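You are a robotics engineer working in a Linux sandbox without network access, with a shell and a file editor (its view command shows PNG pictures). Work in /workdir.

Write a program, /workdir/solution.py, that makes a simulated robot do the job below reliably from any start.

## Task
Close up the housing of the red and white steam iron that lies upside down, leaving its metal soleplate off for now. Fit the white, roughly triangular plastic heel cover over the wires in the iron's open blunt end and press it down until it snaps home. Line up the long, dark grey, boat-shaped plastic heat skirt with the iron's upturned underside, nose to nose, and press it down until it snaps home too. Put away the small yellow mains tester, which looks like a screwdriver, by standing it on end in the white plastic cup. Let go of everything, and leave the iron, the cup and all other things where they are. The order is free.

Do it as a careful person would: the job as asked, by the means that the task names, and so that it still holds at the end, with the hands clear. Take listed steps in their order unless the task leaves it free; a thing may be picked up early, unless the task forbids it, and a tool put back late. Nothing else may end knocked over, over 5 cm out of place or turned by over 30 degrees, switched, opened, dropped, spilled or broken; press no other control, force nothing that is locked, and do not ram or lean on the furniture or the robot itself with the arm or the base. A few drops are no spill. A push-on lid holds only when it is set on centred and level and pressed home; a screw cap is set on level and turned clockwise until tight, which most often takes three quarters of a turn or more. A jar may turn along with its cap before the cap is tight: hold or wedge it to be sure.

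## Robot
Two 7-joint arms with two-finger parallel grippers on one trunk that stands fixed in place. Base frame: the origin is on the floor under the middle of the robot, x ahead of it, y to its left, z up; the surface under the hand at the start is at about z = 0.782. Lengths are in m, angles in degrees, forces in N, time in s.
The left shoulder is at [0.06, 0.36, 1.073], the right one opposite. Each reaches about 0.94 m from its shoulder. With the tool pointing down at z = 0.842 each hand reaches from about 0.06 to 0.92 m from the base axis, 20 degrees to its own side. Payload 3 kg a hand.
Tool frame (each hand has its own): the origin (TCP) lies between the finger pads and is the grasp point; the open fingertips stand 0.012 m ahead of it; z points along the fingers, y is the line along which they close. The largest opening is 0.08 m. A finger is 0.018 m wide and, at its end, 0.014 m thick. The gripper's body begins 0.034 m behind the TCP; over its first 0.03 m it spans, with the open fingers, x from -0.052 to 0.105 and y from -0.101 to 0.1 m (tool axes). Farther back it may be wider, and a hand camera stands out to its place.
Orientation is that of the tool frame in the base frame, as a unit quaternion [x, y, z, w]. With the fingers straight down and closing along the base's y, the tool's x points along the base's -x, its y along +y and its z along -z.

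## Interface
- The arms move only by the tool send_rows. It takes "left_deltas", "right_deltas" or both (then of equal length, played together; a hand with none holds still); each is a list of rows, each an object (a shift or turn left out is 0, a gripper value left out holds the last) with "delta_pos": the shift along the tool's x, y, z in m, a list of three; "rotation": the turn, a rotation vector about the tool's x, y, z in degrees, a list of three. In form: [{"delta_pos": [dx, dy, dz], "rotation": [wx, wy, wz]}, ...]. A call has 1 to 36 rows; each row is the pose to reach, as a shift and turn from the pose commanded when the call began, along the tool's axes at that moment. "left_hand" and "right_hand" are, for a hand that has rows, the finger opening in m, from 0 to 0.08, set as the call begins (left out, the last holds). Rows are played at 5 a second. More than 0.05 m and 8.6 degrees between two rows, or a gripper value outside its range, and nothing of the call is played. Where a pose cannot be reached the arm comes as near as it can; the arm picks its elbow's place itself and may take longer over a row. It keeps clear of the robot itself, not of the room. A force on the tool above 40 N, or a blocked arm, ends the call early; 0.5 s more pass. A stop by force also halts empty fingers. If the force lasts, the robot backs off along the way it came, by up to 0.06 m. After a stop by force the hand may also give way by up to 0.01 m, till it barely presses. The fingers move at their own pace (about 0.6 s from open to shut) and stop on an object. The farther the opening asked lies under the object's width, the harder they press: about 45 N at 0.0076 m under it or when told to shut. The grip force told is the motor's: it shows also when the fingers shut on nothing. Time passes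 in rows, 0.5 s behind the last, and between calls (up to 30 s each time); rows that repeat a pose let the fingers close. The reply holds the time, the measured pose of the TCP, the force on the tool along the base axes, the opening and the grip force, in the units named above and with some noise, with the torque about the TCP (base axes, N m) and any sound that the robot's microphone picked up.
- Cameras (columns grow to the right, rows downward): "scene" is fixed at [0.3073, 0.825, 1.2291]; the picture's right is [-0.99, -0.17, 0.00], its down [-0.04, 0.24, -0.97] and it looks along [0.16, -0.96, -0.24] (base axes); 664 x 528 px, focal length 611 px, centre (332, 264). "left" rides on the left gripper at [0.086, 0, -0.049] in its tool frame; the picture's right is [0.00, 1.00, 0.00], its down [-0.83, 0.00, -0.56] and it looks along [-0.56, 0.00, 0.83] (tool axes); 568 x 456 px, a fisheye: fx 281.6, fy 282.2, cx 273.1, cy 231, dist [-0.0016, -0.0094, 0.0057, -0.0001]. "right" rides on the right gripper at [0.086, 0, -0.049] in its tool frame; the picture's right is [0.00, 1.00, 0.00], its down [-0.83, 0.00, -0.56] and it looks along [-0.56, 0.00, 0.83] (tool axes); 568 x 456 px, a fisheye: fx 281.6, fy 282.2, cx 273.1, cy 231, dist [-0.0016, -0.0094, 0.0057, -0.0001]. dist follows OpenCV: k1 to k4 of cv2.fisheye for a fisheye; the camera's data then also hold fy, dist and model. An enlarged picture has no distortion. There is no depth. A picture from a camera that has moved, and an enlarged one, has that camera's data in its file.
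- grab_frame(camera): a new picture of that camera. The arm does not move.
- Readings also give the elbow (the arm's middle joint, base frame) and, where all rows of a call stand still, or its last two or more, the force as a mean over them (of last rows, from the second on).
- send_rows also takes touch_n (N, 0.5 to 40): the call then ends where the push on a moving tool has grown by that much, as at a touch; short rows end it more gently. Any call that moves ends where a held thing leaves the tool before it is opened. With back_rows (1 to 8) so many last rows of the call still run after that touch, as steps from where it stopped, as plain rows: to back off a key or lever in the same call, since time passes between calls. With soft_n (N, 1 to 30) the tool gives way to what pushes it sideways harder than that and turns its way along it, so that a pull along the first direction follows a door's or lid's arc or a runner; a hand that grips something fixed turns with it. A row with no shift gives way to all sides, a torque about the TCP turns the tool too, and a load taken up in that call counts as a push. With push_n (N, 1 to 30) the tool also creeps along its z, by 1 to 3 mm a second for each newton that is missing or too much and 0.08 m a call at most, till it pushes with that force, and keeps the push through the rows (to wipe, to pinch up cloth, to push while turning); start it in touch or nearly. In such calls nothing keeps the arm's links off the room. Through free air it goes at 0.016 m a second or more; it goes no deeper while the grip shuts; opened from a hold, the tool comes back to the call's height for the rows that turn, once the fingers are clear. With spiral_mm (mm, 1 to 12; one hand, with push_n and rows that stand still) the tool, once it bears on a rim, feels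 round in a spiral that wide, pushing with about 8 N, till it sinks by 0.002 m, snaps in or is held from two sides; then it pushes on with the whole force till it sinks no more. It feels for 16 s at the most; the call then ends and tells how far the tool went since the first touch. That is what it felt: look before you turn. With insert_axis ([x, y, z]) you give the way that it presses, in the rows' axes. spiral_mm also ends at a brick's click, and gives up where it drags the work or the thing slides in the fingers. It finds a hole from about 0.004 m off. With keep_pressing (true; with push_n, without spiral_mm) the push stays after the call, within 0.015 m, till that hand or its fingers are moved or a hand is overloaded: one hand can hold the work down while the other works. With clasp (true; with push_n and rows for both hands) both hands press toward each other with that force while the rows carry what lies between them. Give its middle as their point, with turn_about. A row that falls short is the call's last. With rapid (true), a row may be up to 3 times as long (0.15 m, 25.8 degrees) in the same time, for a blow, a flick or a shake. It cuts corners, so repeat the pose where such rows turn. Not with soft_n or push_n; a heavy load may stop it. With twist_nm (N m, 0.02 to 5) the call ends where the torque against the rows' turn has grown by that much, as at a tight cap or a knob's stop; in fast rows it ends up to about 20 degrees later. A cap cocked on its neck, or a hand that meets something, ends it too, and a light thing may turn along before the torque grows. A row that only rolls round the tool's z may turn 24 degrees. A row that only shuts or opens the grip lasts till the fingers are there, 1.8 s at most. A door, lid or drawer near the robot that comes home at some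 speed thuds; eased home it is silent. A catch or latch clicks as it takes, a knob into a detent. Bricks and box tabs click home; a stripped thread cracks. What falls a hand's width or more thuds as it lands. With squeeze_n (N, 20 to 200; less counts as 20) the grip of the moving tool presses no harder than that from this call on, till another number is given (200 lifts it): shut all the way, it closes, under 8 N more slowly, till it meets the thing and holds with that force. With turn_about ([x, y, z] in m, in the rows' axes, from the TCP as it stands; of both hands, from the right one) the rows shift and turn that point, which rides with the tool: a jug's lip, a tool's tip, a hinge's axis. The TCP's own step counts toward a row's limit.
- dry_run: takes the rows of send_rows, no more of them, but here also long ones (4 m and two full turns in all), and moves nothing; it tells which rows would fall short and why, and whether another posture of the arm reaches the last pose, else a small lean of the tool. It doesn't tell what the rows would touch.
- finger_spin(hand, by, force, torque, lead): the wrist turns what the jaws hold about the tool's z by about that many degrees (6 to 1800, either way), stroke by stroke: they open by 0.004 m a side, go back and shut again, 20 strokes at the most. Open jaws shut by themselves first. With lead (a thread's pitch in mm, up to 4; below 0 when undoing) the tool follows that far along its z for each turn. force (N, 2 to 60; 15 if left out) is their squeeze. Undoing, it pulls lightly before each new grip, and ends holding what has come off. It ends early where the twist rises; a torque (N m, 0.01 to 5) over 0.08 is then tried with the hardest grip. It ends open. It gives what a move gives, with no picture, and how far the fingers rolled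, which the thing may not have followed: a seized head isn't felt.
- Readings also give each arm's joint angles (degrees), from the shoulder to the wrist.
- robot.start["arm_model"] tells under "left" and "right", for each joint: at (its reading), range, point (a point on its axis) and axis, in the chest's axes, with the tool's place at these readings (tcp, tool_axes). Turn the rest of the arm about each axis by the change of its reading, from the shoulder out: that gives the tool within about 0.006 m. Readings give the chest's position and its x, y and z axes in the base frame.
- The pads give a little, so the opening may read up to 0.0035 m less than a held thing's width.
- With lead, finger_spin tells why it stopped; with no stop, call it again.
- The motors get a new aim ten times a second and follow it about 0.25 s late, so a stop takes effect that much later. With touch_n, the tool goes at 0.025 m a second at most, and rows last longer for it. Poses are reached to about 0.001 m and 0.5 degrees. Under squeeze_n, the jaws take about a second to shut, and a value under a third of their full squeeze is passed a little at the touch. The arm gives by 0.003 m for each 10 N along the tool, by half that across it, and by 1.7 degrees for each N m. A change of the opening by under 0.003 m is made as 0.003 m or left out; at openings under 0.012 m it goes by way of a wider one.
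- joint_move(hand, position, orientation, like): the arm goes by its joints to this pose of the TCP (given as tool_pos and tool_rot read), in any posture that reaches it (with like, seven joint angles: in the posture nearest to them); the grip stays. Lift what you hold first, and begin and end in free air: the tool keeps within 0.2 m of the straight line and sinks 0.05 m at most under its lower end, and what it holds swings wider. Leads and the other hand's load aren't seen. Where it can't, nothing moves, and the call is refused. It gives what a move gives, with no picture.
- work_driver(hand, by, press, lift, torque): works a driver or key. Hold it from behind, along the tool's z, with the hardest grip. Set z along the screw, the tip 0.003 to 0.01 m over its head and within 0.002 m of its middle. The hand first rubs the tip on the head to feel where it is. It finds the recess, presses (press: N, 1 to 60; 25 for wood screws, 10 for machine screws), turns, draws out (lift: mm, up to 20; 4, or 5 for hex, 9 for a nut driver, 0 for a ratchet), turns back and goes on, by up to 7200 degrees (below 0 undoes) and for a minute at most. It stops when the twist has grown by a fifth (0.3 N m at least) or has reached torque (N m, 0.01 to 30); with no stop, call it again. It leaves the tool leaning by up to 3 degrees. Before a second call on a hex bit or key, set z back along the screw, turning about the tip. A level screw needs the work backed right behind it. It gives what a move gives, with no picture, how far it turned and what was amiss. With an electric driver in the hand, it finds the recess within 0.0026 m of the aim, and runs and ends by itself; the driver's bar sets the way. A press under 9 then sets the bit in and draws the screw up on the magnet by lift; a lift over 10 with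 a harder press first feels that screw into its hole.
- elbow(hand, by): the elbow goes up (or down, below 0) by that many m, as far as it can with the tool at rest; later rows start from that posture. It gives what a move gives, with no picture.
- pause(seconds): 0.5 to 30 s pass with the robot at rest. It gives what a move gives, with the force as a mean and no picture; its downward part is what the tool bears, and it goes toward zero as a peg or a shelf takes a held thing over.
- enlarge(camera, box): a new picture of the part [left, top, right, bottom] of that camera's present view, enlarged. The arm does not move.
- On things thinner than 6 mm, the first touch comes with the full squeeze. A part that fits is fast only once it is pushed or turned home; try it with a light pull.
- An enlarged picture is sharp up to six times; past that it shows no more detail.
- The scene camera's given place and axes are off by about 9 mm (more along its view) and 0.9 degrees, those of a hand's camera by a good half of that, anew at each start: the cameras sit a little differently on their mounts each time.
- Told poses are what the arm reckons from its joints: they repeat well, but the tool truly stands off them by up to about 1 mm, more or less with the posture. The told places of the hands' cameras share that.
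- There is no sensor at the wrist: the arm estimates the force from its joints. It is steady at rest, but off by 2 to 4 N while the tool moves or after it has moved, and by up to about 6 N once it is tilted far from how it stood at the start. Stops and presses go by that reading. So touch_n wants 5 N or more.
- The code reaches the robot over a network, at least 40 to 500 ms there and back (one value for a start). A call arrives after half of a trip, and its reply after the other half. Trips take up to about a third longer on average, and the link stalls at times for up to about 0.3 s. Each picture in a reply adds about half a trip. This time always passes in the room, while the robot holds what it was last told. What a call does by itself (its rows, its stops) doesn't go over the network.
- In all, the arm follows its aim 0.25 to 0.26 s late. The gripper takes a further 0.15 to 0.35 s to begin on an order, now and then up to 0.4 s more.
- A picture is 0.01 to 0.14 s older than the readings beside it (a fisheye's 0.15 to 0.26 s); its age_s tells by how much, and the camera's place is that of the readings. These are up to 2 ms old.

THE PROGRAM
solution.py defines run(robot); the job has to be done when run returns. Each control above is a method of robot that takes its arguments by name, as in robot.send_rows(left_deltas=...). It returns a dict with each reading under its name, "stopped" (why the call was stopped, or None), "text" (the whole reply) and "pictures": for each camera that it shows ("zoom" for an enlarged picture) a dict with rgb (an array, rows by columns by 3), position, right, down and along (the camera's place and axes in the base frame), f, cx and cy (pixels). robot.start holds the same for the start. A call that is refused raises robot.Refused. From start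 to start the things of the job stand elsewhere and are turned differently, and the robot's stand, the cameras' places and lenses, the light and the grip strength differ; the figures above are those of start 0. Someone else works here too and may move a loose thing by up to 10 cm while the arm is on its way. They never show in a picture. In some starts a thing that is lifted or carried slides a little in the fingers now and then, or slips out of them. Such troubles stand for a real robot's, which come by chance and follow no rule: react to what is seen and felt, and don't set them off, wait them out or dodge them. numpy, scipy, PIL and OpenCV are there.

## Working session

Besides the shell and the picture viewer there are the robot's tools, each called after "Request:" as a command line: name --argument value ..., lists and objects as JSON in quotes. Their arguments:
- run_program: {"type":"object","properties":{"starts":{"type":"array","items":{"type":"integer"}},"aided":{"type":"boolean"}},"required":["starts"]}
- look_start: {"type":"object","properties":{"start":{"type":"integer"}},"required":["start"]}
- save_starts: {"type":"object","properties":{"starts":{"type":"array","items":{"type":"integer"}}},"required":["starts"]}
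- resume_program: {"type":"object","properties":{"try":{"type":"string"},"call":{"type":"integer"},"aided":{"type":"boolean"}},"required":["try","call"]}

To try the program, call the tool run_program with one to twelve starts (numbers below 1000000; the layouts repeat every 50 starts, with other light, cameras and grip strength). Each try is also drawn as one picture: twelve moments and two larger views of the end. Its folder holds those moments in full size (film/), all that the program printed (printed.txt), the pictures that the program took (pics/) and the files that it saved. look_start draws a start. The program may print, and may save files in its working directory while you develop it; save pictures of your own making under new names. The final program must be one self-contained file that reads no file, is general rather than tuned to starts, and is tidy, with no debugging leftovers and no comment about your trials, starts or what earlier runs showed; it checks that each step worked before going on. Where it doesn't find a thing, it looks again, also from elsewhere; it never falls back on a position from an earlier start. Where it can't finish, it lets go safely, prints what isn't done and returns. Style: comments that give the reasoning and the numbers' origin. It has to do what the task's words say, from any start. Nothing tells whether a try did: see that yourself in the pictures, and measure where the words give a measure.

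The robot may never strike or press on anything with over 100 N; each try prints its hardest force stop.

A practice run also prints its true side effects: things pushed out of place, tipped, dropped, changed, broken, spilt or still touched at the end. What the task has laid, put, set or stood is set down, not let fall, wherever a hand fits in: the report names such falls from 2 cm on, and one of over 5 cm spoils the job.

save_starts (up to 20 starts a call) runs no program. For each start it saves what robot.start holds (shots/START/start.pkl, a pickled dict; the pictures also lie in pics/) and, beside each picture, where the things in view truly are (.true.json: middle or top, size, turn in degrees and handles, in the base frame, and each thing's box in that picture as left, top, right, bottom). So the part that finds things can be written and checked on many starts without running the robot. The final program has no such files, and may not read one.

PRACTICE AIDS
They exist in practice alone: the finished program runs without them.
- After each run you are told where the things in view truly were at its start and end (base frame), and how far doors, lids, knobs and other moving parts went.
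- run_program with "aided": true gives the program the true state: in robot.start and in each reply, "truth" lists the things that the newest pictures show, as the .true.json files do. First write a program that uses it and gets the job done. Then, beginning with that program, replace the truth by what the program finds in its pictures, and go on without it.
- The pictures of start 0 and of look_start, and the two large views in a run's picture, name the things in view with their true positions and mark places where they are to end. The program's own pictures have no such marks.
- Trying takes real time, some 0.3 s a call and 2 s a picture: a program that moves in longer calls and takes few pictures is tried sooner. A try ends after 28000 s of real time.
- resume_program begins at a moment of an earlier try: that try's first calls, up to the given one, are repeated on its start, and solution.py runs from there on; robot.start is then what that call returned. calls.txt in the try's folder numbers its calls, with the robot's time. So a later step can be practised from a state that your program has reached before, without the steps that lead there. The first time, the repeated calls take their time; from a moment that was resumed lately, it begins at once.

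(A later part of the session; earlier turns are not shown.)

```bash
cd /workdir && sed -n 1,300p src/p5.py
```

```text
# -------------------------------------------------------------------------------------------------------- the job

# Where the two parts sit on the housing once they are home, measured in pictures of the closed iron.
SKIRT_SEAT = mm(18.7, 1, 61) @ turn('z', 0.3)
COVER_SEAT = mm(-147, 0, 2) @ turn('y', 90)

# Slack for refine, in m and radians. A thing at rest is level, but the cover tips by up to 2 degrees on its bar.
RESTING = np.array([0.02, 0.02, 0.001, 0.002, 0.002, 0.2])
ROCKING = np.array([0.02, 0.02, 0.0015, 0.02, 0.02, 0.2])
FREE = np.array([0.02, 0.02, 0.02, 0.1, 0.1, 0.2])
KNOWN = np.array([0.0005, 0.0005, 0.001, 0.005, 0.005, 0.005])
ALONG_X = np.array([0.006, 0.0003, 0.0003, 0.002, 0.002, 0.002])

# A gripped thing can slide and turn only in the plane of the pads, which gives each grip its slack. The iron lies
# near the end of the arms' reach, so the hand works on it leaning toward its left flank, which faces the robot.
# The skirt is too wide for the jaws, but has an upright tab of 2.5 x 22 x 21 mm at its rear end.
BY_TAB = Grip(mm(-121, 5, 23.5) @ turn('x', -35) @ turn('z', 90) @ DOWN, 0.02, (0.0015, 0.005),
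              np.array([0.001, 0.004, 0.004, 0.006, 0.02, 0.01]))
# Shut fingertips press on its floor here, inside the rim that bears it, so that it does not tip.
SKIRT_PRESS = mm(-65, 20, 26) @ turn('x', -45) @ turn('z', 90) @ DOWN
# The cover goes on upright, held from above by its bar. The inner finger has to end above the housing's rear wall,
# or it is wedged in between the two.
BY_BAR = Grip(mm(-63.5, 3, 0) @ turn('y', -90) @ turn('x', -25) @ turn('z', 90) @ DOWN, 0.03, (0.011, 0.017),
              np.array([0.004, 0.004, 0.001, 0.01, 0.01, 0.05]))
# No grip from the table gives that, so the left hand picks it up and hands it over. If it lies hollow side up, it is
# taken by its wall. If not, the only parallel faces are those of the bar's ends, which project by 4 mm; the inner
# finger is slid up to the wall for that. The first grip of each list is the one that suits the handover.
BY_WALL = [Grip(mm(x, y, 8 + abs(lean) / 10) @ turn('z', heading + half_turn) @ DOWN @ turn('y', lean), 0.018 + wall,
                (wall - 0.002, wall + 0.003), np.array([0.004, 0.0015, 0.004, 0.015, 0.05, 0.03]))
           for lean in (0, 30, -30) for half_turn in (0, 180)
           for x, y, heading, wall in ((15, -37, 20, 0.004), (15, 37, -20, 0.004), (-58.3, 0, 90, 0.008))]
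BY_END = [Grip(mm(-58.3, -63.5 * side, -7.5) @ turn('z', -90 * side * outward), 0.022, (0.006, 0.011),
               np.array([0.0015, 0.002, 0.004, 0.05, 0.015, 0.03]), 0.004 * outward)
          for outward in (1, -1) for side in (1, -1)]
# After a fall it may stand on edge. Then it is taken by the faces of the corner that is on top.
BY_CORNER = [Grip(mm(x, y, 0) @ turn('z', inward + lean) @ turn('y', 90) @ turn('z', roll), 0.036, (0.007, 0.017), FREE)
             for lean in (0, 40, -40) for roll in (90, -90) for x, y, inward in ((56, 0, 180), (-58, 53, -50), (-58, -53, 50))]
# It is handed over above the bare mat, tip down, with the gripped side toward the left arm.
HANDOVER = shift(0.56, 0.04, 0.92) @ turn('z', 75) @ turn('y', 70)
HANDOVER_BY_WALL, HANDOVER_BY_END = HANDOVER @ turn('z', 15), HANDOVER @ turn('x', 180)
# The tester is taken with the fingertips 2 mm over the table. For the cup, it is taken at the end of its handle, and
# the hand leans toward that end, so that it still comes from above when the tester is upright.
BY_HANDLE = [Grip(mm(x, 0, 8.8) @ turn('y', -lean) @ turn('z', half_turn) @ DOWN, 0.03, (0.009, 0.016),
                  np.array([0.01, 0.001, 0.01, 0.001, 0.1, 0.02]))
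             for x, lean, half_turn in ((-56, 12, 180), (-30, 0, 180), (-30, 0, 0))]

# A right fit bears out 0.5 to 0.95 of a model's edges, a wrong one under 0.35.
ENOUGH = 0.4
# Eye, target and heading of the right camera's views of the bench; the left takes their mirror images.
# The wide range of headings is what tells an error of the mount from a shift of the scene.
SURVEY = [((0.42, -0.08, 1.15), (0.48, -0.03, 0.78), 0), ((0.45, -0.10, 1.00), (0.78, -0.06, 0.82), 0),
          ((0.60, 0.09, 1.12), (0.64, -0.03, 0.80), -50), ((0.64, -0.30, 1.10), (0.68, -0.03, 0.80), 90),
          ((0.78, -0.10, 1.20), (0.64, -0.04, 0.80), 140), ((0.80, -0.08, 1.22), (0.86, -0.05, 0.85), 140)]
# The bench is searched in squares round these points, since which edges show depends on where a thing lies.
PATCHES = [(x, y) for y in (0, -0.36, 0.36) for x in (0.44, 0.86)]
# Points on the gripper's body and camera, in the tool frame.
HAND = np.vstack([grid((-0.035, 0.0, 0.035), np.linspace(-0.1, 0.1, 9), z).reshape(-1, 3) for z in (-0.034, -0.08)]
                 + [grid((0.065, 0.105), (-0.025, 0.025), z).reshape(-1, 3) for z in (-0.034, -0.07)])
# The way from the iron to the peg on its board's front edge, which is 54 mm high and so can meet a low hand's body.
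PEG = np.array([-0.245, 0.154, 0])
FINGERTIPS = grid((-0.009, 0.009), (-0.025, 0.025), 0.012).reshape(-1, 3)


class Thing:
    """Something to be found: its model, the heights at which its origin can rest, and what is known of it.

    So plain a shape as the cover's or the tester's is matched by clutter too, so its core has to have its colour.
    The ways to pick it up are each an arm and a grip. The job can go on from a wanted one; a spare one only serves
    to lay the thing down where a wanted one is possible.
    """

    def __init__(self, name, model, heights, wanted=(), spare=(), turns=range(0, 360, 4), slack=RESTING,
                 colour=None, core=None):
        self.name, self.model, self.heights, self.turns, self.slack = name, model, heights, turns, slack
        self.colour, self.core = colour, core
        self.wanted, self.ways = wanted, [*wanted, *spare]
        self.pose = None     # where it was last known to be
        self.astray = False  # whether it has since fallen or been moved
        self.tumbled = []    # the views that show it, if it has come to rest in some other way than flat
        self.home = None     # where it was first found, which is a clear place to put it down
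        self.failed = []     # the numbers of the ways that have failed since it was last picked up
        self.laid = []       # the ways in which it has been put back, of which the least used are tried first
        self.presses = 0     # how often it has been pressed
        self.done = False

    @property
    def aside(self):
        """A part that twice has not snapped is set this far (mm) to one side of where its seat seems to be."""
        return (0, 0, 1.3, -1.3)[self.presses % 4]


class Job:
    def __init__(self, robot):
        self.link = Link(robot)
        left, right = self.left, self.right = self.link.arms
        self.housing = Thing('iron', HOUSING, [BOARD + 0.061])
        self.skirt = Thing('heat skirt', SKIRT, [BOARD + 0.122, BOARD, TABLE], [(right, BY_TAB)])
        self.cover = Thing('heel cover', COVER[len(HOLLOW):], [TABLE + 0.007],
                           [(left, BY_WALL[0]), (left, BY_END[0]), (right, BY_BAR)],
                           itertools.product((left, right), BY_WALL + BY_END + BY_CORNER),
                           slack=ROCKING, colour=pale, core=np.vstack([0.4 * FACE, 0.75 * FACE]))
        self.tester = Thing('mains tester', TESTER, [TABLE + 0.0065, BOARD + 0.0065],
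                            [(right, BY_HANDLE[0])], itertools.product((right, left), BY_HANDLE[1:]),
                            colour=yellow, core=np.outer(np.linspace(-0.06, 0.035, 20), (1, 0, 0)))
        self.cup = Thing('cup', CUP, [TABLE], turns=[0])
        self.overview, self.before_cover, self.calibrated = [], [], False

    def other(self, arm):
        return self.right if arm is self.left else self.left

    # ---- finding things

    def sweep(self, arm):
        """Look the bench over with one arm, while the other keeps out of the way."""
        self.other(arm).park()
        views, mirror = [], np.array([1, -arm.side, 1])
        for eye, target, heading in SURVEY:
            goal = viewpoint(mirror * eye, mirror * target, turn('z', -arm.side * heading)[:3, 1])
            (arm.move if views else arm.fly)(goal)
            views.append(arm.look())
        return views

    def survey(self):
        """Calibrate the cameras, unless that has been done, and so get an overview of the bench."""
        if not self.calibrated:
            self.overview = self.sweep(self.left) + self.sweep(self.right)
            errors, gap = calibrate(self.overview)
            if gap > 0.0012:  # the arms' own errors leave gaps of about 0.5 mm
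                raise Setback('the cameras could not be calibrated')
            self.left.error, self.right.error, self.calibrated = errors['left'], errors['right'], True

    def spot(self, thing, views, middles, span, hand=None, enough=ENOUGH):
        """Search the views for the thing at rest within span of the middles. Returns whether it is there."""
        found, share = None, enough
        for height, (x, y, *_) in itertools.product(thing.heights, middles):
            start = shift(x, y, height)
            guesses = search(thing.model, start, start, views, span, thing.turns, 0.003 if span < 0.2 else 0.004)
            if thing.colour:
                guesses = [T for T in guesses
                           if any(shows_as(thing.colour, view, apply(T, thing.core)).mean() > 0.6 for view in views)][:1]
            if guesses and (fit := best_fit(thing.model, guesses, thing.slack, views, hand))[1] > share:
                found, share = fit
            if share > enough + 0.13:
                break
        if found is not None:
            self.note(thing, found, views, hand)
        return found is not None

    def spot_tumbled(self, cover):
        """Search for the cover in any attitude, where the bench has turned pale since before it was picked up."""
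        views = self.look_round()
        guesses = fill_masks(FACE, list(map(newly_pale, self.before_cover, views)), views)
        found, _ = best_fit(cover.model, guesses[:100], FREE, views)
        found, share = best_fit(cover.model, [found], FREE, views)
        if share > ENOUGH:
            self.note(cover, found, views, None, tumbled=abs(found[2, 2]) < 0.99 or found[2, 3] > TABLE + 0.012)
        return share > ENOUGH

    def note(self, thing, found, views, hand, tumbled=False):
        """Take note of a thing's pose. The cover's outline is the same either way up, so its hollow has to show."""
        if thing is self.cover:
            facing = sum(unit(view.eye - place(found)) @ found[:3, 2] for view in views)
            found = found if facing > 0 else found @ turn('x', 180)
            if best_fit(HOLLOW, [found], KNOWN, views, hand)[1] < 0.45:
                found = best_fit(COVER, [found @ turn('x', 180)], FREE if tumbled else thing.slack, views, hand)[0]
        thing.pose, thing.astray, thing.tumbled = found, False, views if tumbled else []
        if thing.home is None:
            thing.home = found

    def look_round(self):
        """Look at the part of the bench over which the cover is carried from four sides, always the same ones."""
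        self.left.park()
        views = []
        for bearing in (120, 60, 0, -60):
            self.right.fly(shift(0.72, -0.14, 1.12) @ turn('z', bearing) @ shift(x=-0.14) @ DOWN, width=0.08)
            views.append(self.right.look())
        return views

    def find(self, thing):
        """Look for a thing whose place is not known: where it was last seen, and then all over the bench."""
        def spotted(views):
            # Seen from afar and from all sides, less of a model is borne out; a closer look always follows.
            return self.spot(thing, views, PATCHES, 0.22, enough=0.3)

        self.survey()
        if thing.astray:
            x, y, _ = place(thing.pose)
            arm = self.left if y > -0.05 else self.right
            enough = 0.6 if thing is self.cover else ENOUGH  # in a single view, a tilted cover can pass for a flat one
            self.other(arm).park()
            for aside, heading in ((0, 0), (0.08, 60), (-0.08, -60)):
                arm.fly(shift(min(x, 0.72), y + aside, CRUISE + 0.02) @ turn('z', heading) @ DOWN, width=0.08)
                if self.spot(thing, [arm.look((x, y, BOARD), 0.25)], [(x, y)], 0.18, arm.name, enough):
                    return
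            if thing is self.cover and self.spot_tumbled(thing):
                return
        elif thing.pose is not None or spotted(self.overview):
            return
        if not (spotted(self.sweep(self.left)) or spotted(self.sweep(self.right))):
            raise Setback(f'the {thing.name} is not to be seen')

    def track(self, thing, views, hand):
        """Follow a resting thing that has probably stayed where it was, but may have been shifted by 0.1 m."""
        found, share = best_fit(thing.model, [thing.pose], thing.slack, views, hand)
        if share < 0.7:
            guesses = search(thing.model, thing.pose, thing.pose, views, 0.012, range(-6, 7, 2), 0.003)
            found, share = best_fit(thing.model, [found] + guesses, thing.slack, views, hand)
        if share > 0.5:
            self.note(thing, found, views, hand)
        elif not self.spot(thing, views, [place(thing.pose)], 0.13, hand):
            thing.astray = True
            raise Setback(f'the {thing.name} is no longer where it was')

    def see_in_hand(self, arm, model, views, hand):
        """Measure how the load sits in the fingers, in which it may have slid by up to 25 mm."""
        pads = arm.pose @ turn('x', 90)
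        guesses = [arm.load_pose] + search(model, arm.load_pose, pads, views, 0.025, range(-24, 25, 3), 0.002)
        found, share = best_fit(model, guesses, arm.grip.slack, views, hand)
        arm.check_load()
        if share < 0.3:
            raise Setback(f'the {arm.load.name} does not show in the {arm.name} hand')
        arm.load.pose, arm.hold = found, inverse(found) @ arm.pose

    def watch_iron(self):
        self.left.watch(self.housing.pose @ mm(z=20), (100, 290, 70))

    def see_iron(self):
        """Find the iron in pictures from the right hand, which works on it, and from its flank. Returns them."""
        nose, hand = apply(self.housing.pose, (0.13, 0, 0)), place(self.right.pose)
        views = [self.right.look(), self.left.look((nose + hand) / 2, np.linalg.norm(nose - hand) / 2 + 0.03)]
        self.track(self.housing, views, 'right')
        return views

    def see_on_iron(self, part, model, views):
        """Measure the housing and a part in the same pictures, so that the cameras' errors drop out of their
        relative pose. Returns the part's pose on the housing."""
        right = self.right
        if right.load:
            self.see_in_hand(right, model, views, 'right')
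        slack = right.grip.slack if right.load else FREE / 4
        (self.housing.pose, part.pose), (_, share) = refine(
            [(self.housing.model, self.housing.pose, RESTING), (model, part.pose, slack)], views, 'right')
        if right.load:
            right.hold = inverse(part.pose) @ right.pose
        elif share < 0.3:
            part.astray = True
            raise Setback(f'the {part.name} is not where it was left')
        return inverse(self.housing.pose) @ part.pose

    # ---- picking up and putting down

    def has_room(self, tool):
        """Whether the hand comes from above, and its body keeps about 10 mm from everything that is known."""
        body, iron = apply(tool, HAND), place(self.housing.home)
        # The cup, as high as the tester stands in it; the peg; the board with its tools; the table.
        for foot, radius, height in ((place(self.cup.pose), 0.047, 0.135), (iron + PEG, 0.035, 0.06),
                                     (iron, 0.26, 0.05), (iron, np.inf, 0.01)):
            if np.any((np.hypot(*(body - foot)[:, :2].T) < radius) & (body[:, 2] < TABLE + height)):
                return False
        at_iron = np.abs(apply(inverse(self.housing.pose), body)) < (0.155, 0.07, 0.075)
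        return tool[2, 2] < -0.64 and not at_iron.all(1).any()

    def way_to(self, thing):
        """The number of a way that has room and is within reach: a wanted one, or else the most upright one."""
        def rank(number):
            lean = round((thing.pose @ thing.ways[number][1].pose)[2, 2], 1)
            return thing.failed.count(number) + 1.5 * (number >= len(thing.wanted)), lean

        for number in sorted(range(len(thing.ways)), key=rank):
            arm, grip = thing.ways[number]
            if self.has_room(thing.pose @ grip.pose):
                self.other(arm).park()
                if arm.reaches(thing.pose @ grip.pose):
                    return number
        thing.astray = True
        raise Setback(f'no hand can get at the {thing.name}')

    def approach(self, thing, arm, grip):
        """Come down over a thing in two stages, with a look at each. Returns whether it is still as it was."""
        views = []
        for height in (0.14, 0.04):
            before = thing.pose
            above = shift(z=height) @ before @ grip.pose
            arm.move(*arm.flight(above) if height > 0.1 else [above], width=grip.opening)
            views.append(arm.look())
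            if not thing.tumbled:
                self.track(thing, views[-1:], arm.name)
            if not near(before, thing.pose, height / 5, 8):
                return False
        slack = FREE if thing.tumbled else thing.slack
        thing.pose = best_fit(thing.model, [thing.pose], slack, views + thing.tumbled, arm.name)[0]
        return True

    def pick(self, thing):
        """Pick a thing up in one of the wanted ways. If only a spare one is possible, first put it back with that."""
        for _ in range(6):
            for needed in (self.housing, self.cup, thing):
                self.find(needed)
            number = self.way_to(thing)
            arm, grip = thing.ways[number]
```

```bash
cd /workdir && sed -n 301,561p src/p5.py; echo ------; cat src/dbg.py src/st.py src/x4.py; cat tr.sh
```

```text
            if not self.approach(thing, arm, grip):
                continue
            thing.failed.append(number)
            thing.astray = bool(thing.tumbled)  # it lies loosely, so the least touch may shift it
            goal = thing.pose @ grip.pose
            goal = shift(z=max(0, TABLE + 0.002 - apply(goal, FINGERTIPS)[:, 2].min())) @ goal
            entry = goal @ shift(x=grip.entry)
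            arm.move(entry @ shift(z=-0.03), entry, goal, step=0.003, touch=TOUCH)
            if not near(arm.pose, goal, 0.0025):
                raise Setback(f'something is in the way at the {thing.name}')
            arm.close_on(thing, grip)
            thing.failed, thing.astray, thing.tumbled = [], False, []
            if number < len(thing.wanted):
                return
            self.put_back(arm)
        raise Setback(f'the {thing.name} could not be picked up in a way that serves')

    def convey(self, arm, goal):
        """Lift the load clear of the cup, and of the iron if that is near; take it across; only then turn it."""
        here = arm.load_pose
        by_iron = near(here, self.housing.pose, 0.3)
        # By the iron it is first drawn aside, since a corner may lie under the wires.
        free = shift(*by_iron * 0.03 * unit((place(here) - place(self.housing.pose))[:2]), 0.02) @ here
        lowest = free[2, 3] - 0.008 - 0.07 * np.hypot(*free[2, :2])  # cover and tester reach 70 mm from their middles
        high = shift(z=max(0, (BOARD + 0.16 if by_iron else TABLE + 0.125) - lowest)) @ free
        arm.carry(shift(z=0.005) @ here, free, high, shift(*(place(goal) - place(high))[:2]) @ high, goal)

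    def put_back(self, arm):
        """Lay the load on the bare strip of mat where it was first found, so that a wanted grip can follow."""
        def rank(choice):
            handy = any(self.has_room(choices[choice] @ grip.pose) and abs(taker.twist(choices[choice] @ grip.pose)[0]) < 75
                        for taker, grip in thing.wanted)
            return not handy, thing.laid.count(choice), *np.abs(choice)

        thing = arm.load
        flat = thing.home if (thing.home @ arm.grip.pose)[2, 2] < 0.1 else thing.home @ turn('x', 180)
        # A grip by its faces cannot lay it flat. It is then leant over by 40 degrees, and settles when it is let go.
        pointing = flat[:3, :3] @ arm.grip.pose[:3, 2]
        leant = pointing[2] > -0.5
        attitude = spin(leant * np.radians(50) * np.cross(UP, pointing)) @ shift(*-place(flat)) @ flat
        height = TABLE - apply(attitude, thing.model[:, POINT])[:, 2].min() if leant else flat[2, 3]
        choices = {(along, degrees): shift(flat[0, 3], flat[1, 3] + along, height) @ turn('z', degrees) @ attitude
                   for along in (0, 0.14, -0.14) for degrees in range(-150, 181, 30)}
        others = [other.pose for other in (self.cup, self.cover, self.tester) if other is not thing and other.pose is not None]
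        for choice in sorted(choices, key=rank):
            where = choices[choice]
            crowded = choice[0] and any(near(where, other, 0.14) for other in others)
            if not crowded and self.has_room(where @ arm.hold) and arm.reaches(where @ arm.hold):
                thing.laid.append(choice)
                break
        else:
            raise Setback(f'there is no room to put the {thing.name} back')
        self.convey(arm, shift(z=0.13) @ where)
        arm.carry(shift(z=0.025) @ where)
        arm.set_down(0.028)
        thing.pose, thing.astray = where, leant

    # ---- heat skirt

    def lay_skirt(self, seat):
        """Lift the skirt by its tab and lay it on its seat. Sliding it there would drag the housing along."""
        right = self.right
        self.pick(self.skirt)
        self.watch_iron()
        rise = max(0.012, (self.housing.pose @ seat)[2, 3] + 0.012 - self.skirt.pose[2, 3])
        right.move(shift(z=rise) @ right.pose, step=0.005)
        for gap in (12, 5):
            right.carry(self.housing.pose @ mm(z=gap) @ seat, step=0.01)
            self.see_on_iron(self.skirt, SKIRT, self.see_iron())
            if not near(right.hold, BY_TAB.pose, 0.008, 6):
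                raise Setback('the heat skirt has slid in the fingers')
        # Unsnapped, it rests 1 mm over its seat. Going by touch would make the leaning hand give way sideways.
        right.carry(*(self.housing.pose @ mm(z=gap) @ seat for gap in (5, 1)), step=0.002)
        right.release(0.035)

    def fit_skirt(self):
        right, seat = self.right, mm(y=self.skirt.aside) @ SKIRT_SEAT
        self.lay_skirt(seat)
        if not near(self.see_on_iron(self.skirt, SKIRT, self.see_iron()), mm(z=1) @ seat, 0.003, 2):
            raise Setback('the heat skirt lies off its seat')
        goal = self.housing.pose @ seat @ SKIRT_PRESS
        right.move(shift(z=0.03) @ goal, width=0.0)
        right.move(goal, step=0.005)
        self.skirt.presses += 1
        if not right.press_home():
            raise Setback('the heat skirt did not snap home')
        self.housing.model = np.vstack([HOUSING, placed(SKIRT_SEAT, SKIRT)])
        self.skirt.done = True

    # ---- heel cover

    def hand_over(self, giver, shown, grip):
        """Pass the cover to the other hand, which takes it with this grip where it is shown."""
        taker = self.other(giver)
        self.convey(giver, shown)
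        taker.fly(shown @ grip.pose @ shift(z=-0.09), width=grip.opening)
        self.see_in_hand(giver, COVER, [taker.look(), giver.look()], taker.name)
        goal = self.cover.pose @ grip.pose
        taker.move(goal @ shift(z=-0.04), goal, step=0.015)
        taker.close_on(self.cover, grip)
        giver.release(0.12)

    def upright(self, x, y, z):
        """The cover's pose when it is turned as on its seat and stands this far (mm, iron's axes) off it."""
        return self.housing.pose @ mm(x, y, z) @ COVER_SEAT

    def back_off_heel(self):
        """Take the cover away from the heel the way it came: over the lugs, clear of the wires, and up.

        Should it catch after all, it is let go at once, or the iron would be lifted with it.
        """
        right, snaps = self.right, self.link.snaps
        x, y, z = 1000 * (place(inverse(self.housing.pose) @ right.load_pose) - place(COVER_SEAT))
        if abs(y) < 30 and z < 45:
            here = right.pose
            for out, up in ((0, 3), (0, 7), (-9, 7), (-10, 28), (-25, 50)):
                way = self.housing.pose[:3, :3] @ (min(0, out - x), 0, max(0, up - z))
                right.move(mm(*way) @ here, step=0.008)
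                if self.link.snaps > snaps:
                    return self.leave_cover()

    def leave_cover(self):
        snaps = self.link.snaps
        self.right.release(0.04)
        self.cover.done = self.link.snaps >= snaps
        if not self.cover.done:
            self.cover.astray = True
            raise Setback('the heel cover has come off again')

    def offer_cover(self):
        """Bring the cover, which the right hand holds by its bar, to 2 mm over its seat."""
        left, right = self.left, self.right
        # Over the mat, and already turned as on its seat, both cameras show all of it.
        station = self.upright(-40, 290, 55)
        right.carry(station)
        left.watch(shift(*place(station)) @ pose(self.housing.pose[:3, :3], (0, 0, 0)), (270, 0, 50))
        self.see_in_hand(right, COVER, [right.look(), left.look(place(station), 0.09)], 'right')
        if not (near(right.hold, BY_BAR.pose, 0.014, 15) and -0.071 < right.hold[0, 3] < -0.061):
            raise Setback('the heel cover sits badly in the fingers')
        self.watch_iron()
        self.track(self.housing, [left.look(place(self.housing.pose), 0.17)], 'left')
        right.carry(self.upright(-25, 0, 50), self.upright(-23, 0, 38))
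        # Here the iron hides it from the flank. But if it has slid again, then downward, and its bar shows that.
        guesses = [right.load_pose @ mm(slid) for slid in (0, 3, 6, 9, 12)]
        right.hold = inverse(best_fit(COVER, guesses, ALONG_X, self.see_iron()[:1], 'right')[0]) @ right.pose
        # The wires stick out of the heel, so it comes down over them; then its bar passes over the lugs.
        right.carry(self.upright(-9, 0, 28), self.upright(-8, 0, 8), step=0.01)
        right.carry(self.upright(1, 0, 7), self.upright(1, 0, 2), step=0.002)

    def fit_cover(self):
        left, right = self.left, self.right
        self.before_cover = self.before_cover or self.look_round()
        self.pick(self.cover)
        if left.load:
            self.hand_over(left, HANDOVER_BY_WALL if left.grip is BY_WALL[0] else HANDOVER_BY_END, BY_BAR)
        if not near(right.load_pose, self.upright(0, 0, 2), 0.006, 5):  # unless it has fallen into its seat
            self.back_off_heel()
            self.offer_cover()
        # It goes all the way down even when it is too far to one side to catch, so it is tried on either side too.
        snaps = self.link.snaps
        for aside in (0, 2.5, -5):
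            if aside:
                right.move(mm(*aside * self.housing.pose[:3, 1]) @ mm(z=1) @ right.pose, step=0.001)
            if self.link.snaps > snaps or right.press_home():
                return self.leave_cover()
        raise Setback('the heel cover did not snap home')

    # ---- mains tester

    def tester_in_cup(self):
        """Whether two views from different sides show yellow in the same place just over the cup's rim."""
        views = []
        for eye in ((40, 280, 100), (120, 100, 220)):
            self.left.watch(shift(*place(self.cup.pose)) @ mm(z=100), eye)
            views.append(self.left.look(apply(self.cup.pose, (0, 0, 0.07)), 0.11))
        self.track(self.cup, views, 'left')
        ticks = np.arange(-0.05, 0.05, 0.002)
        points = apply(self.cup.pose, grid(ticks, ticks, 0.112)).reshape(-1, 3)
        return np.sum(np.all([shows_as(yellow, view, points) for view in views], 0)) > 8

    def stand_tester(self):
        left, right = self.left, self.right

        def standing(where, height, lean=0):
            """Blade down, its tip so high over a cup's floor, and the hand on the far side of that."""
            return (shift(*place(where)[:2], TABLE + 0.003 + height) @ turn('z', -30) @ turn('x', lean)
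                    @ turn('y', 90 + lean / 3) @ mm(-66))

        if self.tester.astray and self.tester_in_cup():
            self.tester.done = True
            return
        self.pick(self.tester)
        left.watch(shift(*place(self.cup.pose)) @ mm(z=130), (40, 280, 100))
        self.convey(right, standing(self.tester.home, 0.12))
        right.carry(standing(self.cup.pose, 0.12))
        views = [right.look(), left.look(apply(self.cup.pose, (0, 0, 0.13)), 0.17)]
        self.track(self.cup, views[1:], 'left')
        self.see_in_hand(right, TESTER, views, 'right')
        cup = self.cup.pose
        # With its tip in the middle and its handle all but on the rim, it stays as upright as it can when let go.
        right.carry(standing(cup, 0.12), standing(cup, 0.03), standing(cup, 0.012, 14), step=0.02)
        right.carry(standing(cup, -0.01, 14), step=0.002, touch=5)
        right.release(0.06)
        right.park()
        self.tester.done = self.tester_in_cup()
        if not self.tester.done:
            self.tester.astray = True
            raise Setback('the mains tester does not show in the cup')

    # ---- the whole

    def unload(self):
        """Put down whatever is held. The bar grip cannot lay the cover flat, so that is handed back first."""
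        if self.right.load is self.cover and self.right.grip is BY_BAR:
            self.back_off_heel()
        if self.right.load is self.cover and self.right.grip is BY_BAR:
            self.left.park()
            self.hand_over(self.right, HANDOVER_BY_WALL, BY_WALL[0])
        for arm in self.link.arms:
            if arm.load is self.skirt:
                arm.set_down(0.03)
            elif arm.load:
                self.clear(self.other(arm))
                self.put_back(arm)

    def clear(self, arm):
        """Back a hand out along its fingers and park it. What it could not put back it sets down where it is."""
        if arm.load:
            arm.set_down(arm.load_pose[2, 3] - TABLE)
        elif arm.pose[2, 3] < CRUISE:
            arm.nudge(-0.03 * arm.pose[:3, 2])
        arm.park()

    def tidy_up(self):
        for step in (self.unload, lambda: self.clear(self.left), lambda: self.clear(self.right)):
            for _ in range(3):
                if succeeds(step):
                    break


def succeeds(step):
    try:
        step()
    except Setback as trouble:
        print(f'Setback: {trouble}.')
        return False
    return True


def run(robot):
    job = Job(robot)
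    # The tester goes first, which clears the mat for the handover. The cover goes last, since the skirt's edges help
    # to measure where it belongs.
    for thing, step, tries in ((job.tester, job.stand_tester, 12), (job.skirt, job.fit_skirt, 10),
                               (job.cover, job.fit_cover, 20)):
        for _ in range(tries):
            succeeds(step)
            job.tidy_up()
            if thing.done:
                break
        print(f'The {thing.name} is in place.' if thing.done else f'NOT DONE: the {thing.name} is not in place.')
------


# ---- development only
import pickle, time, traceback
_LOG, _TRUTH = [], {}
np.set_printoptions(suppress=True, precision=2, linewidth=200)
def _e(T, T0):
    D = inverse(T0) @ T; return np.r_[place(D) * 1000, np.degrees(rotvec(D))].round(1)
_call = Link.call
def _c(self, control, **a):
    r = _call(self, control, **a); Link.n = getattr(Link, 'n', 0) + 1; Link.me = self
    for t in r.get('truth') or []: _TRUTH[t['name']] = t
    if control == 'dry_run':
        if 'every row' not in r['text']: _p('dry', r['text'][:200])
    elif 'heard' in r['text'] or 'short by' in r['text'] or (r['stopped'] and 'as much as was asked' not in r['stopped']):
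        _p('!', [l[:170] for l in r['text'].split('\n') if 'heard' in l or 'short by' in l or 'stopped' in l])
    elif r['stopped']:
        h = 'left' if 'left_deltas' in a else 'right'; _p('touch', r['stopped'][:30], r[h + '_tool_pos'], r[h + '_wrist_force'], len(a[h + '_deltas']))
    if control in ('send_rows', 'joint_move'):
        h = a.get('hand') or ('left' if 'left_deltas' in a else 'right'); print(Link.n, h, np.round(r[h + '_joint angles']).astype(int), np.array(r[h + '_tool_pos']) * 1000, r[h + '_wrist_force'], r[h + '_width'], [f.name for f in traceback.extract_stack()[-6:-1]], file=_J, flush=True)
    if hasattr(Job, 'me'): _STATE[Link.n] = _state(Job.me)
    return r
Link.call = _c
_STATE = {}
_GRIPS = [BY_TAB, BY_BAR] + BY_WALL + BY_END + BY_HANDLE + BY_CORNER
_NAMES = ('housing', 'skirt', 'cover', 'tester', 'cup')
def _state(j):
    return dict(things={n: {k: v for k, v in getattr(j, n).__dict__.items() if k in ('pose', 'astray', 'home', 'done')} for n in _NAMES}, big=len(j.housing.model) > len(HOUSING),
                arms=[(a.error, a.hold, [i for i, g in enumerate(_GRIPS) if g is a.grip], [n for n in _NAMES if getattr(j, n) is a.load]) for a in j.link.arms])
_jinit = Job.__init__
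def _ji(self, robot): _jinit(self, robot); Job.me = self; Link.n = 0; Link.me = self.link
Job.__init__ = _ji
def _restore(robot, st):
    j = Job(robot)
    for n, d in st['things'].items(): getattr(j, n).__dict__.update(d)
    if st['big']: j.housing.model = np.vstack([HOUSING, placed(SKIRT_SEAT, SKIRT)])
    for a, (e, g, sp, l) in zip(j.link.arms, st['arms']): a.error, a.hold, a.grip, a.load = e, g, _GRIPS[sp[0]] if sp else None, getattr(j, l[0]) if l else None
    j.calibrated = True
    return j
def _dump():
    pickle.dump([{k: x for k, x in v.__dict__.items() if k != 'colours'} for v in _LOG], open('views.pkl', 'wb')); pickle.dump(_STATE, open('state.pkl', 'wb'))
_F = open('trace.txt', 'w'); _J = open('joints.txt', 'w')
def _p(*a): print('%3d %5.1f' % (Link.n, Link.me.readings['time']), *a, file=_F, flush=True)
_look = Arm.look
def _l(self, *a):
    v = _look(self, *a); v.n = Link.n; v.tag = traceback.extract_stack()[-2].name; v.truth = dict(_TRUTH); _LOG.append(v); return v
Arm.look = _l
def _wrap(cls, name, show):
    f = getattr(cls, name)
    def g(self, *a, **k):
        r = f(self, *a, **k); _p(name, *show(self, r, *a, **k)); return r
    setattr(cls, name, g)
def _xy(T): return None if T is None else np.r_[place(T) * 1000, np.degrees(np.arctan2(T[1, 0], T[0, 0])), T[2, 2]].round(1)
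_bf = best_fit; _SH = []
def best_fit(*a, **k):
    r = _bf(*a, **k); _SH.append(round(float(r[1]), 2)); return r
def _sh():
    s = list(_SH); _SH.clear(); return s
_wrap(Job, 'spot', lambda s, r, t, *a, **k: (t.name, r, _xy(t.pose), _sh()))
_wrap(Job, 'spot_tumbled', lambda s, r, t: (r, _xy(t.pose), t.pose[2, :3], bool(t.tumbled), _sh(), _t() if 'iron heel cover' in _TRUTH else ''))
_wrap(Job, 'way_to', lambda s, r, t: (t.ways[r][0].name, [i for i, g in enumerate(_GRIPS) if g is t.ways[r][1]], (t.pose @ t.ways[r][1].pose)[2, 2].round(2)))
_wrap(Job, 'track', lambda s, r, t, *a: (t.name, _xy(t.pose), _sh()))
_wrap(Job, 'see_in_hand', lambda s, r, arm, *a: (arm.name, arm.load.name, _e(inverse(arm.hold), inverse(arm.grip.pose)), _sh()))
def _tr(name):
    try:
        h = _TRUTH['steam iron housing']; return (apply(inverse(shift(*h['centre']) @ turn('z', h['yaw']) @ mm(0, 6.5, 0)), _TRUTH[name]['centre']) * 1000 - ((18.7, 0.2, 74) if 'skirt' in name else (-147, 0, 2))).round(1)
    except KeyError: return ''
_wrap(Job, 'see_on_iron', lambda s, r, part, *a: (_e(r @ inverse(SKIRT_SEAT if part is s.skirt else COVER_SEAT) @ mm(*place(SKIRT_SEAT if part is s.skirt else COVER_SEAT) * 1000), mm(*place(SKIRT_SEAT if part is s.skirt else COVER_SEAT) * 1000)), 'true', _tr('iron ' + part.name)))
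_wrap(Job, 'tester_in_cup', lambda s, r: (r,))
_wrap(Arm, 'close_on', lambda s, r, t, *a: (s.name, t.name, s.reading('width'), [i for i, g in enumerate(_GRIPS) if g is s.grip]))
_wrap(Arm, 'press_home', lambda s, r: (r, s.reading('wrist_force')))
_cal = calibrate
def calibrate(v):
    r = _cal(v); _p('calibrate', r[0]['left'] * 1000, r[0]['right'] * 1000, r[1]); return r
_init = Setback.__init__
def _i(self, *a): _init(self, *a); _p('SETBACK', *a)
Setback.__init__ = _i
_run = run
def run(robot):
    try: _run(robot)
    finally: _dump()

def _fast(robot):
    """start 1 without the survey"""
    j = Job(robot); j.calibrated = True
    j.left.error = np.array([1.97, 3.58, -0.18, 3.13, 9.01, -6.38, 0.6, 0.71, -0.38]) / 1000; j.right.error = np.array([-0.23, 3.83, -4.03, 3.23, -4.86, 8.72, 0, 0, 0]) / 1000
    j.housing.pose = mm(895.2, -13.7, 866.8) @ turn('z', 65.7); j.cup.pose = mm(385.7, 64.1, 782)
    j.cover.pose = j.cover.home = mm(541, 149, 790) @ turn('z', -38); j.tester.pose = j.tester.home = mm(487.5, -80, 788.5) @ turn('z', 180)
    return j
def _t(name='iron heel cover'):
    t = _TRUTH[name]; return t['centre'], t['yaw'], t['tilt'], t['foot_top_z']
_carry = Arm.carry
def _ca(self, *a, **k):
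    if self.grip is BY_BAR and k.get('step') == 0.01: _p('hold', _e(inverse(self.hold), inverse(BY_BAR.pose)), _sh())
    return _carry(self, *a, **k)
Arm.carry = _ca
def _resume(robot, st):
    j = _restore(robot, pickle.loads(st)); j.left.look(); j.right.look(); return j
_ST = b'\x80\x04\x95\xd2\t\x00\x00\x00\x00\x00\x00}\x94(\x8c\x06things\x94}\x94(\x8c\x07housing\x94}\x94(\x8c\x04pose\x94\x8c\x16numpy._core.multiarray\x94\x8c\x0c_reconstruct\x94\x93\x94\x8c\x05numpy\x94\x8c\x07ndarray\x94\x93\x94K\x00\x85\x94C\x01b\x94\x87\x94R\x94(K\x01K\x04K\x04\x86\x94h\t\x8c\x05dtype\x94\x93\x94\x8c\x02f8\x94\x89\x88\x87\x94R\x94(K\x03\x8c\x01<\x94NNNJ\xff\xff\xff\xffJ\xff\xff\xff\xffK\x00t\x94b\x89C\x80\x87\x9d\xe6k\x0c\x7f\xda?yu\x98\xb3\xf7 \xed\xbf0e\x87\xd9dgO?\xb6\x8d+\x0bX\xa9\xec?\xc7\x93\xda]\xd3 \xed?\x8d\xf4\xb8\x15\x05\x7f\xda?\xd1\xeb\xf4\x87\x03\xdaw?\xd3\xebb\x85\xa9X\xb0\xbf\x13\xba\xcdk0Vw\xbf\xa9se\xa1\xb54Y\xbfoV\xf9z\xdb\xff\xef?\xa39\xc0\xa1G\xc1\xeb?\x00\x00\x00\x00\x00\x00\x00\x00\x00\x00\x00\x00\x00\x00\x00\x00\x00\x00\x00\x00\x00\x00\x00\x00\x00\x00\x00\x00\x00\x00\xf0?\x94t\x94b\x8c\x06astray\x94\x89\x8c\x04home\x94h\x08h\x0bK\x00\x85\x94h\r\x87\x94R\x94(K\x01K\x04K\x04\x86\x94h\x15\x89C\x80R5#\xc2\xbf\xe7\xd9?-\xc1\xd2\xbf\xe9B\xed\xbf(\x13\x12W\xedPO\xbfm\xedR\x04\xf5\xa0\xec?\x12\xe0J\xc4\xeaB\xed?\xb3\x80!\x94\xbf\xe7\xd9?E\xaa\x1dC?\'0?\x94\xb4\x93\x97\x9dH\xb0\xbf\xc8\x8e\xd7\xa6Y)%?\xc1\xb5\xa3"\xbd\xe7O\xbf\xf8X\x84\xfa\xfe\xff\xef?\xd06>\xad\x1e\xb3\xeb?\x00\x00\x00\x00\x00\x00\x00\x00\x00\x00\x00\x00\x00\x00\x00\x00\x00\x00\x00\x00\x00\x00\x00\x00\x00\x00\x00\x00\x00\x00\xf0?\x94t\x94b\x8c\x04done\x94\x89u\x8c\x05skirt\x94}\x94(h\x05h\x08h\x0bK\x00\x85\x94h\r\x87\x94R\x94(K\x01K\x04K\x04\x86\x94h\x15\x89C\x80\x01A\x1d\xd5\xea\xf2\xd9?\xff`_\xcdm@\xed\xbf\xce\xcd\x02L\xe4\xe5\\?\x97\x13gK\x83\xdf\xec?\xa4\x01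)\x1cl@\xed?\x8f\xbc\xb1\xf5\xf5\xf2\xd9?]\xc0\xd4\x14\xe3\x90Y?\xf2\x9b\x9b\x1d:\xc5\xa7\xbf{\x8eIg$\x8ba\xbf\xc44!\xf1\xe1\x0cP?\x83\xbbH/\xfa\xff\xef?\xc4\xb9\xd8\x16\xc6\xb6\xed?\x00\x00\x00\x00\x00\x00\x00\x00\x00\x00\x00\x00\x00\x00\x00\x00\x00\x00\x00\x00\x00\x00\x00\x00\x00\x00\x00\x00\x00\x00\xf0?\x94t\x94bh\x1a\x89h\x1bh\x08h\x0bK\x00\x85\x94h\r\x87\x94R\x94(K\x01K\x04K\x04\x86\x94h\x15\x89C\x80K\x08\x8e\xa1nX\xe1?\x94"[\xf8#\xe4\xea\xbf\xf1}_\xc3f\xebG?\x9f\x8d\xb7\xe5\x05;\xec?A\xadn\x93$\xe4\xea?\x98%6\xb1mX\xe1?.\x9f1x\x83\xeaG\xbf\xdeVe\xa8\xafn\xa1\xbf\xf6\x046\xaf\x92\x87,?\xe2\x19\x1e\xc1<\x88P?\xb8"\xf8\xe1\xfe\xff\xef?\xcerg\x9e\xd6\xaa\xed?\x00\x00\x00\x00\x00\x00\x00\x00\x00\x00\x00\x00\x00\x00\x00\x00\x00\x00\x00\x00\x00\x00\x00\x00\x00\x00\x00\x00\x00\x00\xf0?\x94t\x94bh"\x88u\x8c\x05cover\x94}\x94(h\x05h\x08h\x0bK\x00\x85\x94h\r\x87\x94R\x94(K\x01K\x04K\x04\x86\x94h\x12\x8c\x02f8\x94\x89\x88\x87\x94R\x94(K\x03h\x16NNNJ\xff\xff\xff\xffJ\xff\xff\xff\xffK\x00t\x94b\x89C\x80\x18\x87\x00o\\=`\xbf\xe4\xd6\x04w\xc0$\xed\xbf\xe9\x81\x19\xc1Rn\xda?l\xa7\xfd\xe4\x92\xc5\xe1?\x01\xf9\x10\xd3\xa4\xc9\x82\xbf\xbeT\xba\xbcRn\xda?\xb9\x07\x16\x19d$\xed?X}\n\xb3\xc0Z\xbd\xbf1*\x11\xa2\xa3\xff\xef\xbfpT@\xb7#?`\xbf/\xb8\x109\x8c\xc9\x82\xbf\xce\xb0<\\-\x98\xed?\x00\x00\x00\x00\x00\x00\x00\x00\x00\x00\x00\x00\x00\x00\x00\x00\x00\x00\x00\x00\x00\x00\x00\x00\x00\x00\x00\x00\x00\x00\xf0?\x94t\x94bh\x1a\x89h\x1bh\x08h\x0bK\x00\x85\x94h\r\x87\x94R\x94(K\x01K\x04K\x04\x86\x94h\x15\x89C\x80\xfcK}\x01=D\xe9?B+\xeb\xaf\x00\xa3\xe3?\xd0\xa8i^\x87\xec!\xbf\x027)q2L\xe1?<2{u\x00\xa3\xe3\xbf\x00\x91T\xed<D\xe9?v\x11\xf9o@%>?\xf8\xa85*\x8d\xf4\xb8?\xdb\x94[\xe9-\x939?%\xd4\x1f?\x84M2\xbfR\xe5.\xc2\xff\xff\xef?]\x07&\xb1fN\xe9?\x00\x00\x00\x00\x00\x00\x00\x00\x00\x00\x00\x00\x00\x00\x00\x00\x00\x00\x00\x00\x00\x00\x00\x00\x00\x00\x00\x00\x00\x00\xf0?\x94t\x94bh"\x89u\x8c\x06tester\x94}\x94(h\x05h\x08h\x0bK\x00\x85\x94h\r\x87\x94R\x94(K\x01K\x04K\x04\x86\x94h\x15\x89C\x80\x8c\xca\xdd+D+\xb5?\x82\xed\xec\xe2\x12X\xdf?{\xa8\xd8\xf5\x19\xc6\xeb?\xec\x03[l\xe7`\xd9?\xbd\x05@\xa2\xbbh\xc3?\x7f\xa0zD\xd0X\xeb?\xad\x8f\x1b\xe2n\xc9\xdf\xbf\xc8\xee\xb8\x10\xfe\x16\xab\xbfU;\x97y\xe3\x84\xef\xbf\xba\xef\x11\xe3P\x1a\xc6?\xd9\x12\xa6\xd6\xdesm\xbf\xc0\xc6ac\xab/\xeb?\x00\x00\x00\x00\x00\x00\x00\x00\x00\x00\x00\x00\x00\x00\x00\x00\x00\x00\x00\x00\x00\x00\x00\x00\x00\x00\x00\x00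\x00\x00\xf0?\x94t\x94bh\x1a\x89h\x1bh\x08h\x0bK\x00\x85\x94h\r\x87\x94R\x94(K\x01K\x04K\x04\x86\x94h\x15\x89C\x80I\xc4\x1b\xe0\xff\xff\xef\xbf\xc3\x16/\x9a\xf3\xf54\xbf\x02\xa6\xa7\x80\x80\xd7 \xbf2\\\xa6\xcf\xaf5\xdf?6\nh\xfb\xf3\xf54?\\Q\x8a\xe4\xff\xff\xef\xbfl\x89\x05\\\xbaf\xa6\xbeb\xa5]\x8cQ\xf3\xc0\xbf0\xb1\xa7\x9c~\xd7 \xbf\xe1\x95\xd3\x9a\xbe\xc7\xa7\xbeFb\x91\xfb\xff\xff\xef?\xdc^\xaf\x1e\x00;\xe9?\x00\x00\x00\x00\x00\x00\x00\x00\x00\x00\x00\x00\x00\x00\x00\x00\x00\x00\x00\x00\x00\x00\x00\x00\x00\x00\x00\x00\x00\x00\xf0?\x94t\x94bh"h\x06\x8c\x06scalar\x94\x93\x94h\x12\x8c\x02b1\x94\x89\x88\x87\x94R\x94(K\x03\x8c\x01|\x94NNNJ\xff\xff\xff\xffJ\xff\xff\xff\xffK\x00t\x94bC\x01\x01\x94\x86\x94R\x94u\x8c\x03cup\x94}\x94(h\x05h\x08h\x0bK\x00\x85\x94h\r\x87\x94R\x94(K\x01K\x04K\x04\x86\x94h\x15\x89C\x80\x08}\xb13\x97\xef\xef?\x965y\xd8\xfc1\xb0?\xcbl\xc6/\xb6\xbf\x12?7\x85\n>H2\xd9?\x01\x83\xf6@\xfd1\xb0\xbf\xe3o\xf4\x05\x97\xef\xef?\x81\x86\x08\x8e\xb6/;?\xd1\xffb|!\xe8\xa2\xbfkj\x07\x80\xde\xa9\x07\xbf~zb\xd2\xaem;\xbfO\xe4n\xd0\xff\xff\xef?\xae\x84}vV\x07\xe9?\x00\x00\x00\x00\x00\x00\x00\x00\x00\x00\x00\x00\x00\x00\x00\x00\x00\x00\x00\x00\x00\x00\x00\x00\x00\x00\x00\x00\x00\x00\xf0?\x94t\x94bh\x1a\x89h\x1bh\x08h\x0bK\x00\x85\x94h\r\x87\x94R\x94(K\x01K\x04K\x04\x86\x94h\x15\x89C\x80\xe8\x9avq\xfe\xff\xef?^\xab\xebJ\xfb\xebR\xbf\xc2\xac\xa3\xa7\xd9t9\xbfV\xbcED0.\xd9?\xa7r\x9e\xf3\xc1\xebR?9\xf8\xe8\x94\xfe\xff\xef?I\x12,\xdb\xbb\x0b"\xbf6\x16w\xd4t\x9e\xa2\xbf\x7f\x1e/r\x83w9?Je\x95\xb3\xad\xfc!?\x83\xe6h\xd2\xff\xff\xef?;\x19\x02c\\\x00\xe9?\x00\x00\x00\x00\x00\x00\x00\x00\x00\x00\x00\x00\x00\x00\x00\x00\x00\x00\x00\x00\x00\x00\x00\x00\x00\x00\x00\x00\x00\x00\xf0?\x94t\x94bh"\x89uu\x8c\x03big\x94\x88\x8c\x04arms\x94]\x94((h\x08h\x0bK\x00\x85\x94h\r\x87\x94R\x94(K\x01K\t\x85\x94h\x15\x89CH\x9f\x99P\xde!\x01v\xbf\x90\xf8\x1b\x86\xc9Gc\xbf0Z\xf6\xfd\xdb\xe6U?\xe0e\xa5[\xb3\x8b\x80?)\xaf{\x1a0\xb9g?"\x1e\xf1}*\x8bJ\xbf\x04\xa498(\x96\x14?\xec\xc5c\xb5\xaf\x8bY\xbf\xadW\xd6h.([\xbf\x94t\x94bh\x08h\x0bK\x00\x85\x94h\r\x87\x94R\x94(K\x01K\x04K\x04\x86\x94h\x15\x89C\x80B\xc1\xbe\xd0A\xdb\xed\xbf\r#n\x02\x9d\x05\xd7\xbf/H\xf1\x88\x9f\x10\x83?\xc0\x9e\xc8h`a\x8c?@\x86\xc8\xdd|\x05\xd7\xbf\xe3\x92T"\xa2\xdb\xed?\xcb\x02\xbd\x11\xb8\xd4d?h\xc7\x1bi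;A\xa3\xbf\ne_h|\xa9\x83\xbf\x02\x8e$p\xb7\xfbO\xbf\xedF\x84Y\x9e\xff\xef\xbf +\x82qJu\x81?\x00\x00\x00\x00\x00\x00\x00\x00\x00\x00\x00\x00\x00\x00\x00\x00\x00\x00\x00\x00\x00\x00\x00\x00\x00\x00\x00\x00\x00\x00\xf0?\x94t\x94b]\x94K\x02a]\x94t\x94(h\x08h\x0bK\x00\x85\x94h\r\x87\x94R\x94(K\x01K\t\x85\x94h\x15\x89CHh\xe7E\xb4\xd8{m\xbf\x1a\xcb==\xd3\xf3f\xbf\x13/\xa1\xab\xa9\xddl\xbf\x91\xbb\xdc\x83\x03\x99\x88\xbf\xeb\x11$\xc8\xd2\xb8X\xbf\'\x7f\x1b\xc2?\x0f\x83\xbf\x00\x00\x00\x00\x00\x00\x00\x00\x00\x00\x00\x00\x00\x00\x00\x00\x00\x00\x00\x00\x00\x00\x00\x00\x94t\x94bh\x08h\x0bK\x00\x85\x94h\r\x87\x94R\x94(K\x01K\x04K\x04\x86\x94h9\x89C\x80\xed\x07\x89\x1a\xec6\xdb\xbf\xf6\x838@\xa83d?\x90\xa2|9q\xf6\xec?XO#\x81Yn\xb0\xbf\xe4\x1f\x1a\xbbM\xf6\xec\xbf\x0b\xf5\xcc\x9aI\xadv?\x10\x8d\x99\x05\n7\xdb\xbf\x00\xe5\x13Rh\xc4h?\x1f1\xb5\x0e\xda\xd1x\xbf\xf3\xc4\x96{\xd9\xff\xef\xbf\xf5\xb9H\xf9\x06\x07 \xbf\x00\xb0\xeb\xb9\x90\x83"?\x00\x00\x00\x00\x00\x00\x00\x00\x00\x00\x00\x00\x00\x00\x00\x00\x00\x00\x00\x00\x00\x00\x00\x00\x00\x00\x00\x00\x00\x00\xf0?\x94t\x94b]\x94K\x01a]\x94h1at\x94eu.'
def run(robot):
  try:
    j = _resume(robot, _ST); left, right = j.left, j.right
    for d in pickle.load(open('/workdir/runs/059_start13/views.pkl', 'rb'))[-4:]:
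        v = View.__new__(View); v.__dict__.update(d); j.before_cover.append(v)
    j.housing.home = j.housing.pose
    j.cover.pose, j.cover.astray, right.load = right.load_pose, True, None
    right.set_fingers(0.03); right.move(*[right.pose] * 5)
    for _ in range(3):
        j.tidy_up()
        if j.cover.done: break
        succeeds(j.fit_cover)
    j.tidy_up(); print('done', j.cover.done)
  finally: _dump()
#!/bin/sh
# tr.sh RUN [from] [to] [width]: compact trace
awk -v a=${2:-0} -v b=${3:-9999} '$1>=a && $1<=b' runs/$1*/trace.txt | grep -v -E " dry |spot .* False|track iron" | sed -e 's/; the commanded pose.*//' -e 's/approached as far as the arm can: //' | cut -c1-${4:-150}
```

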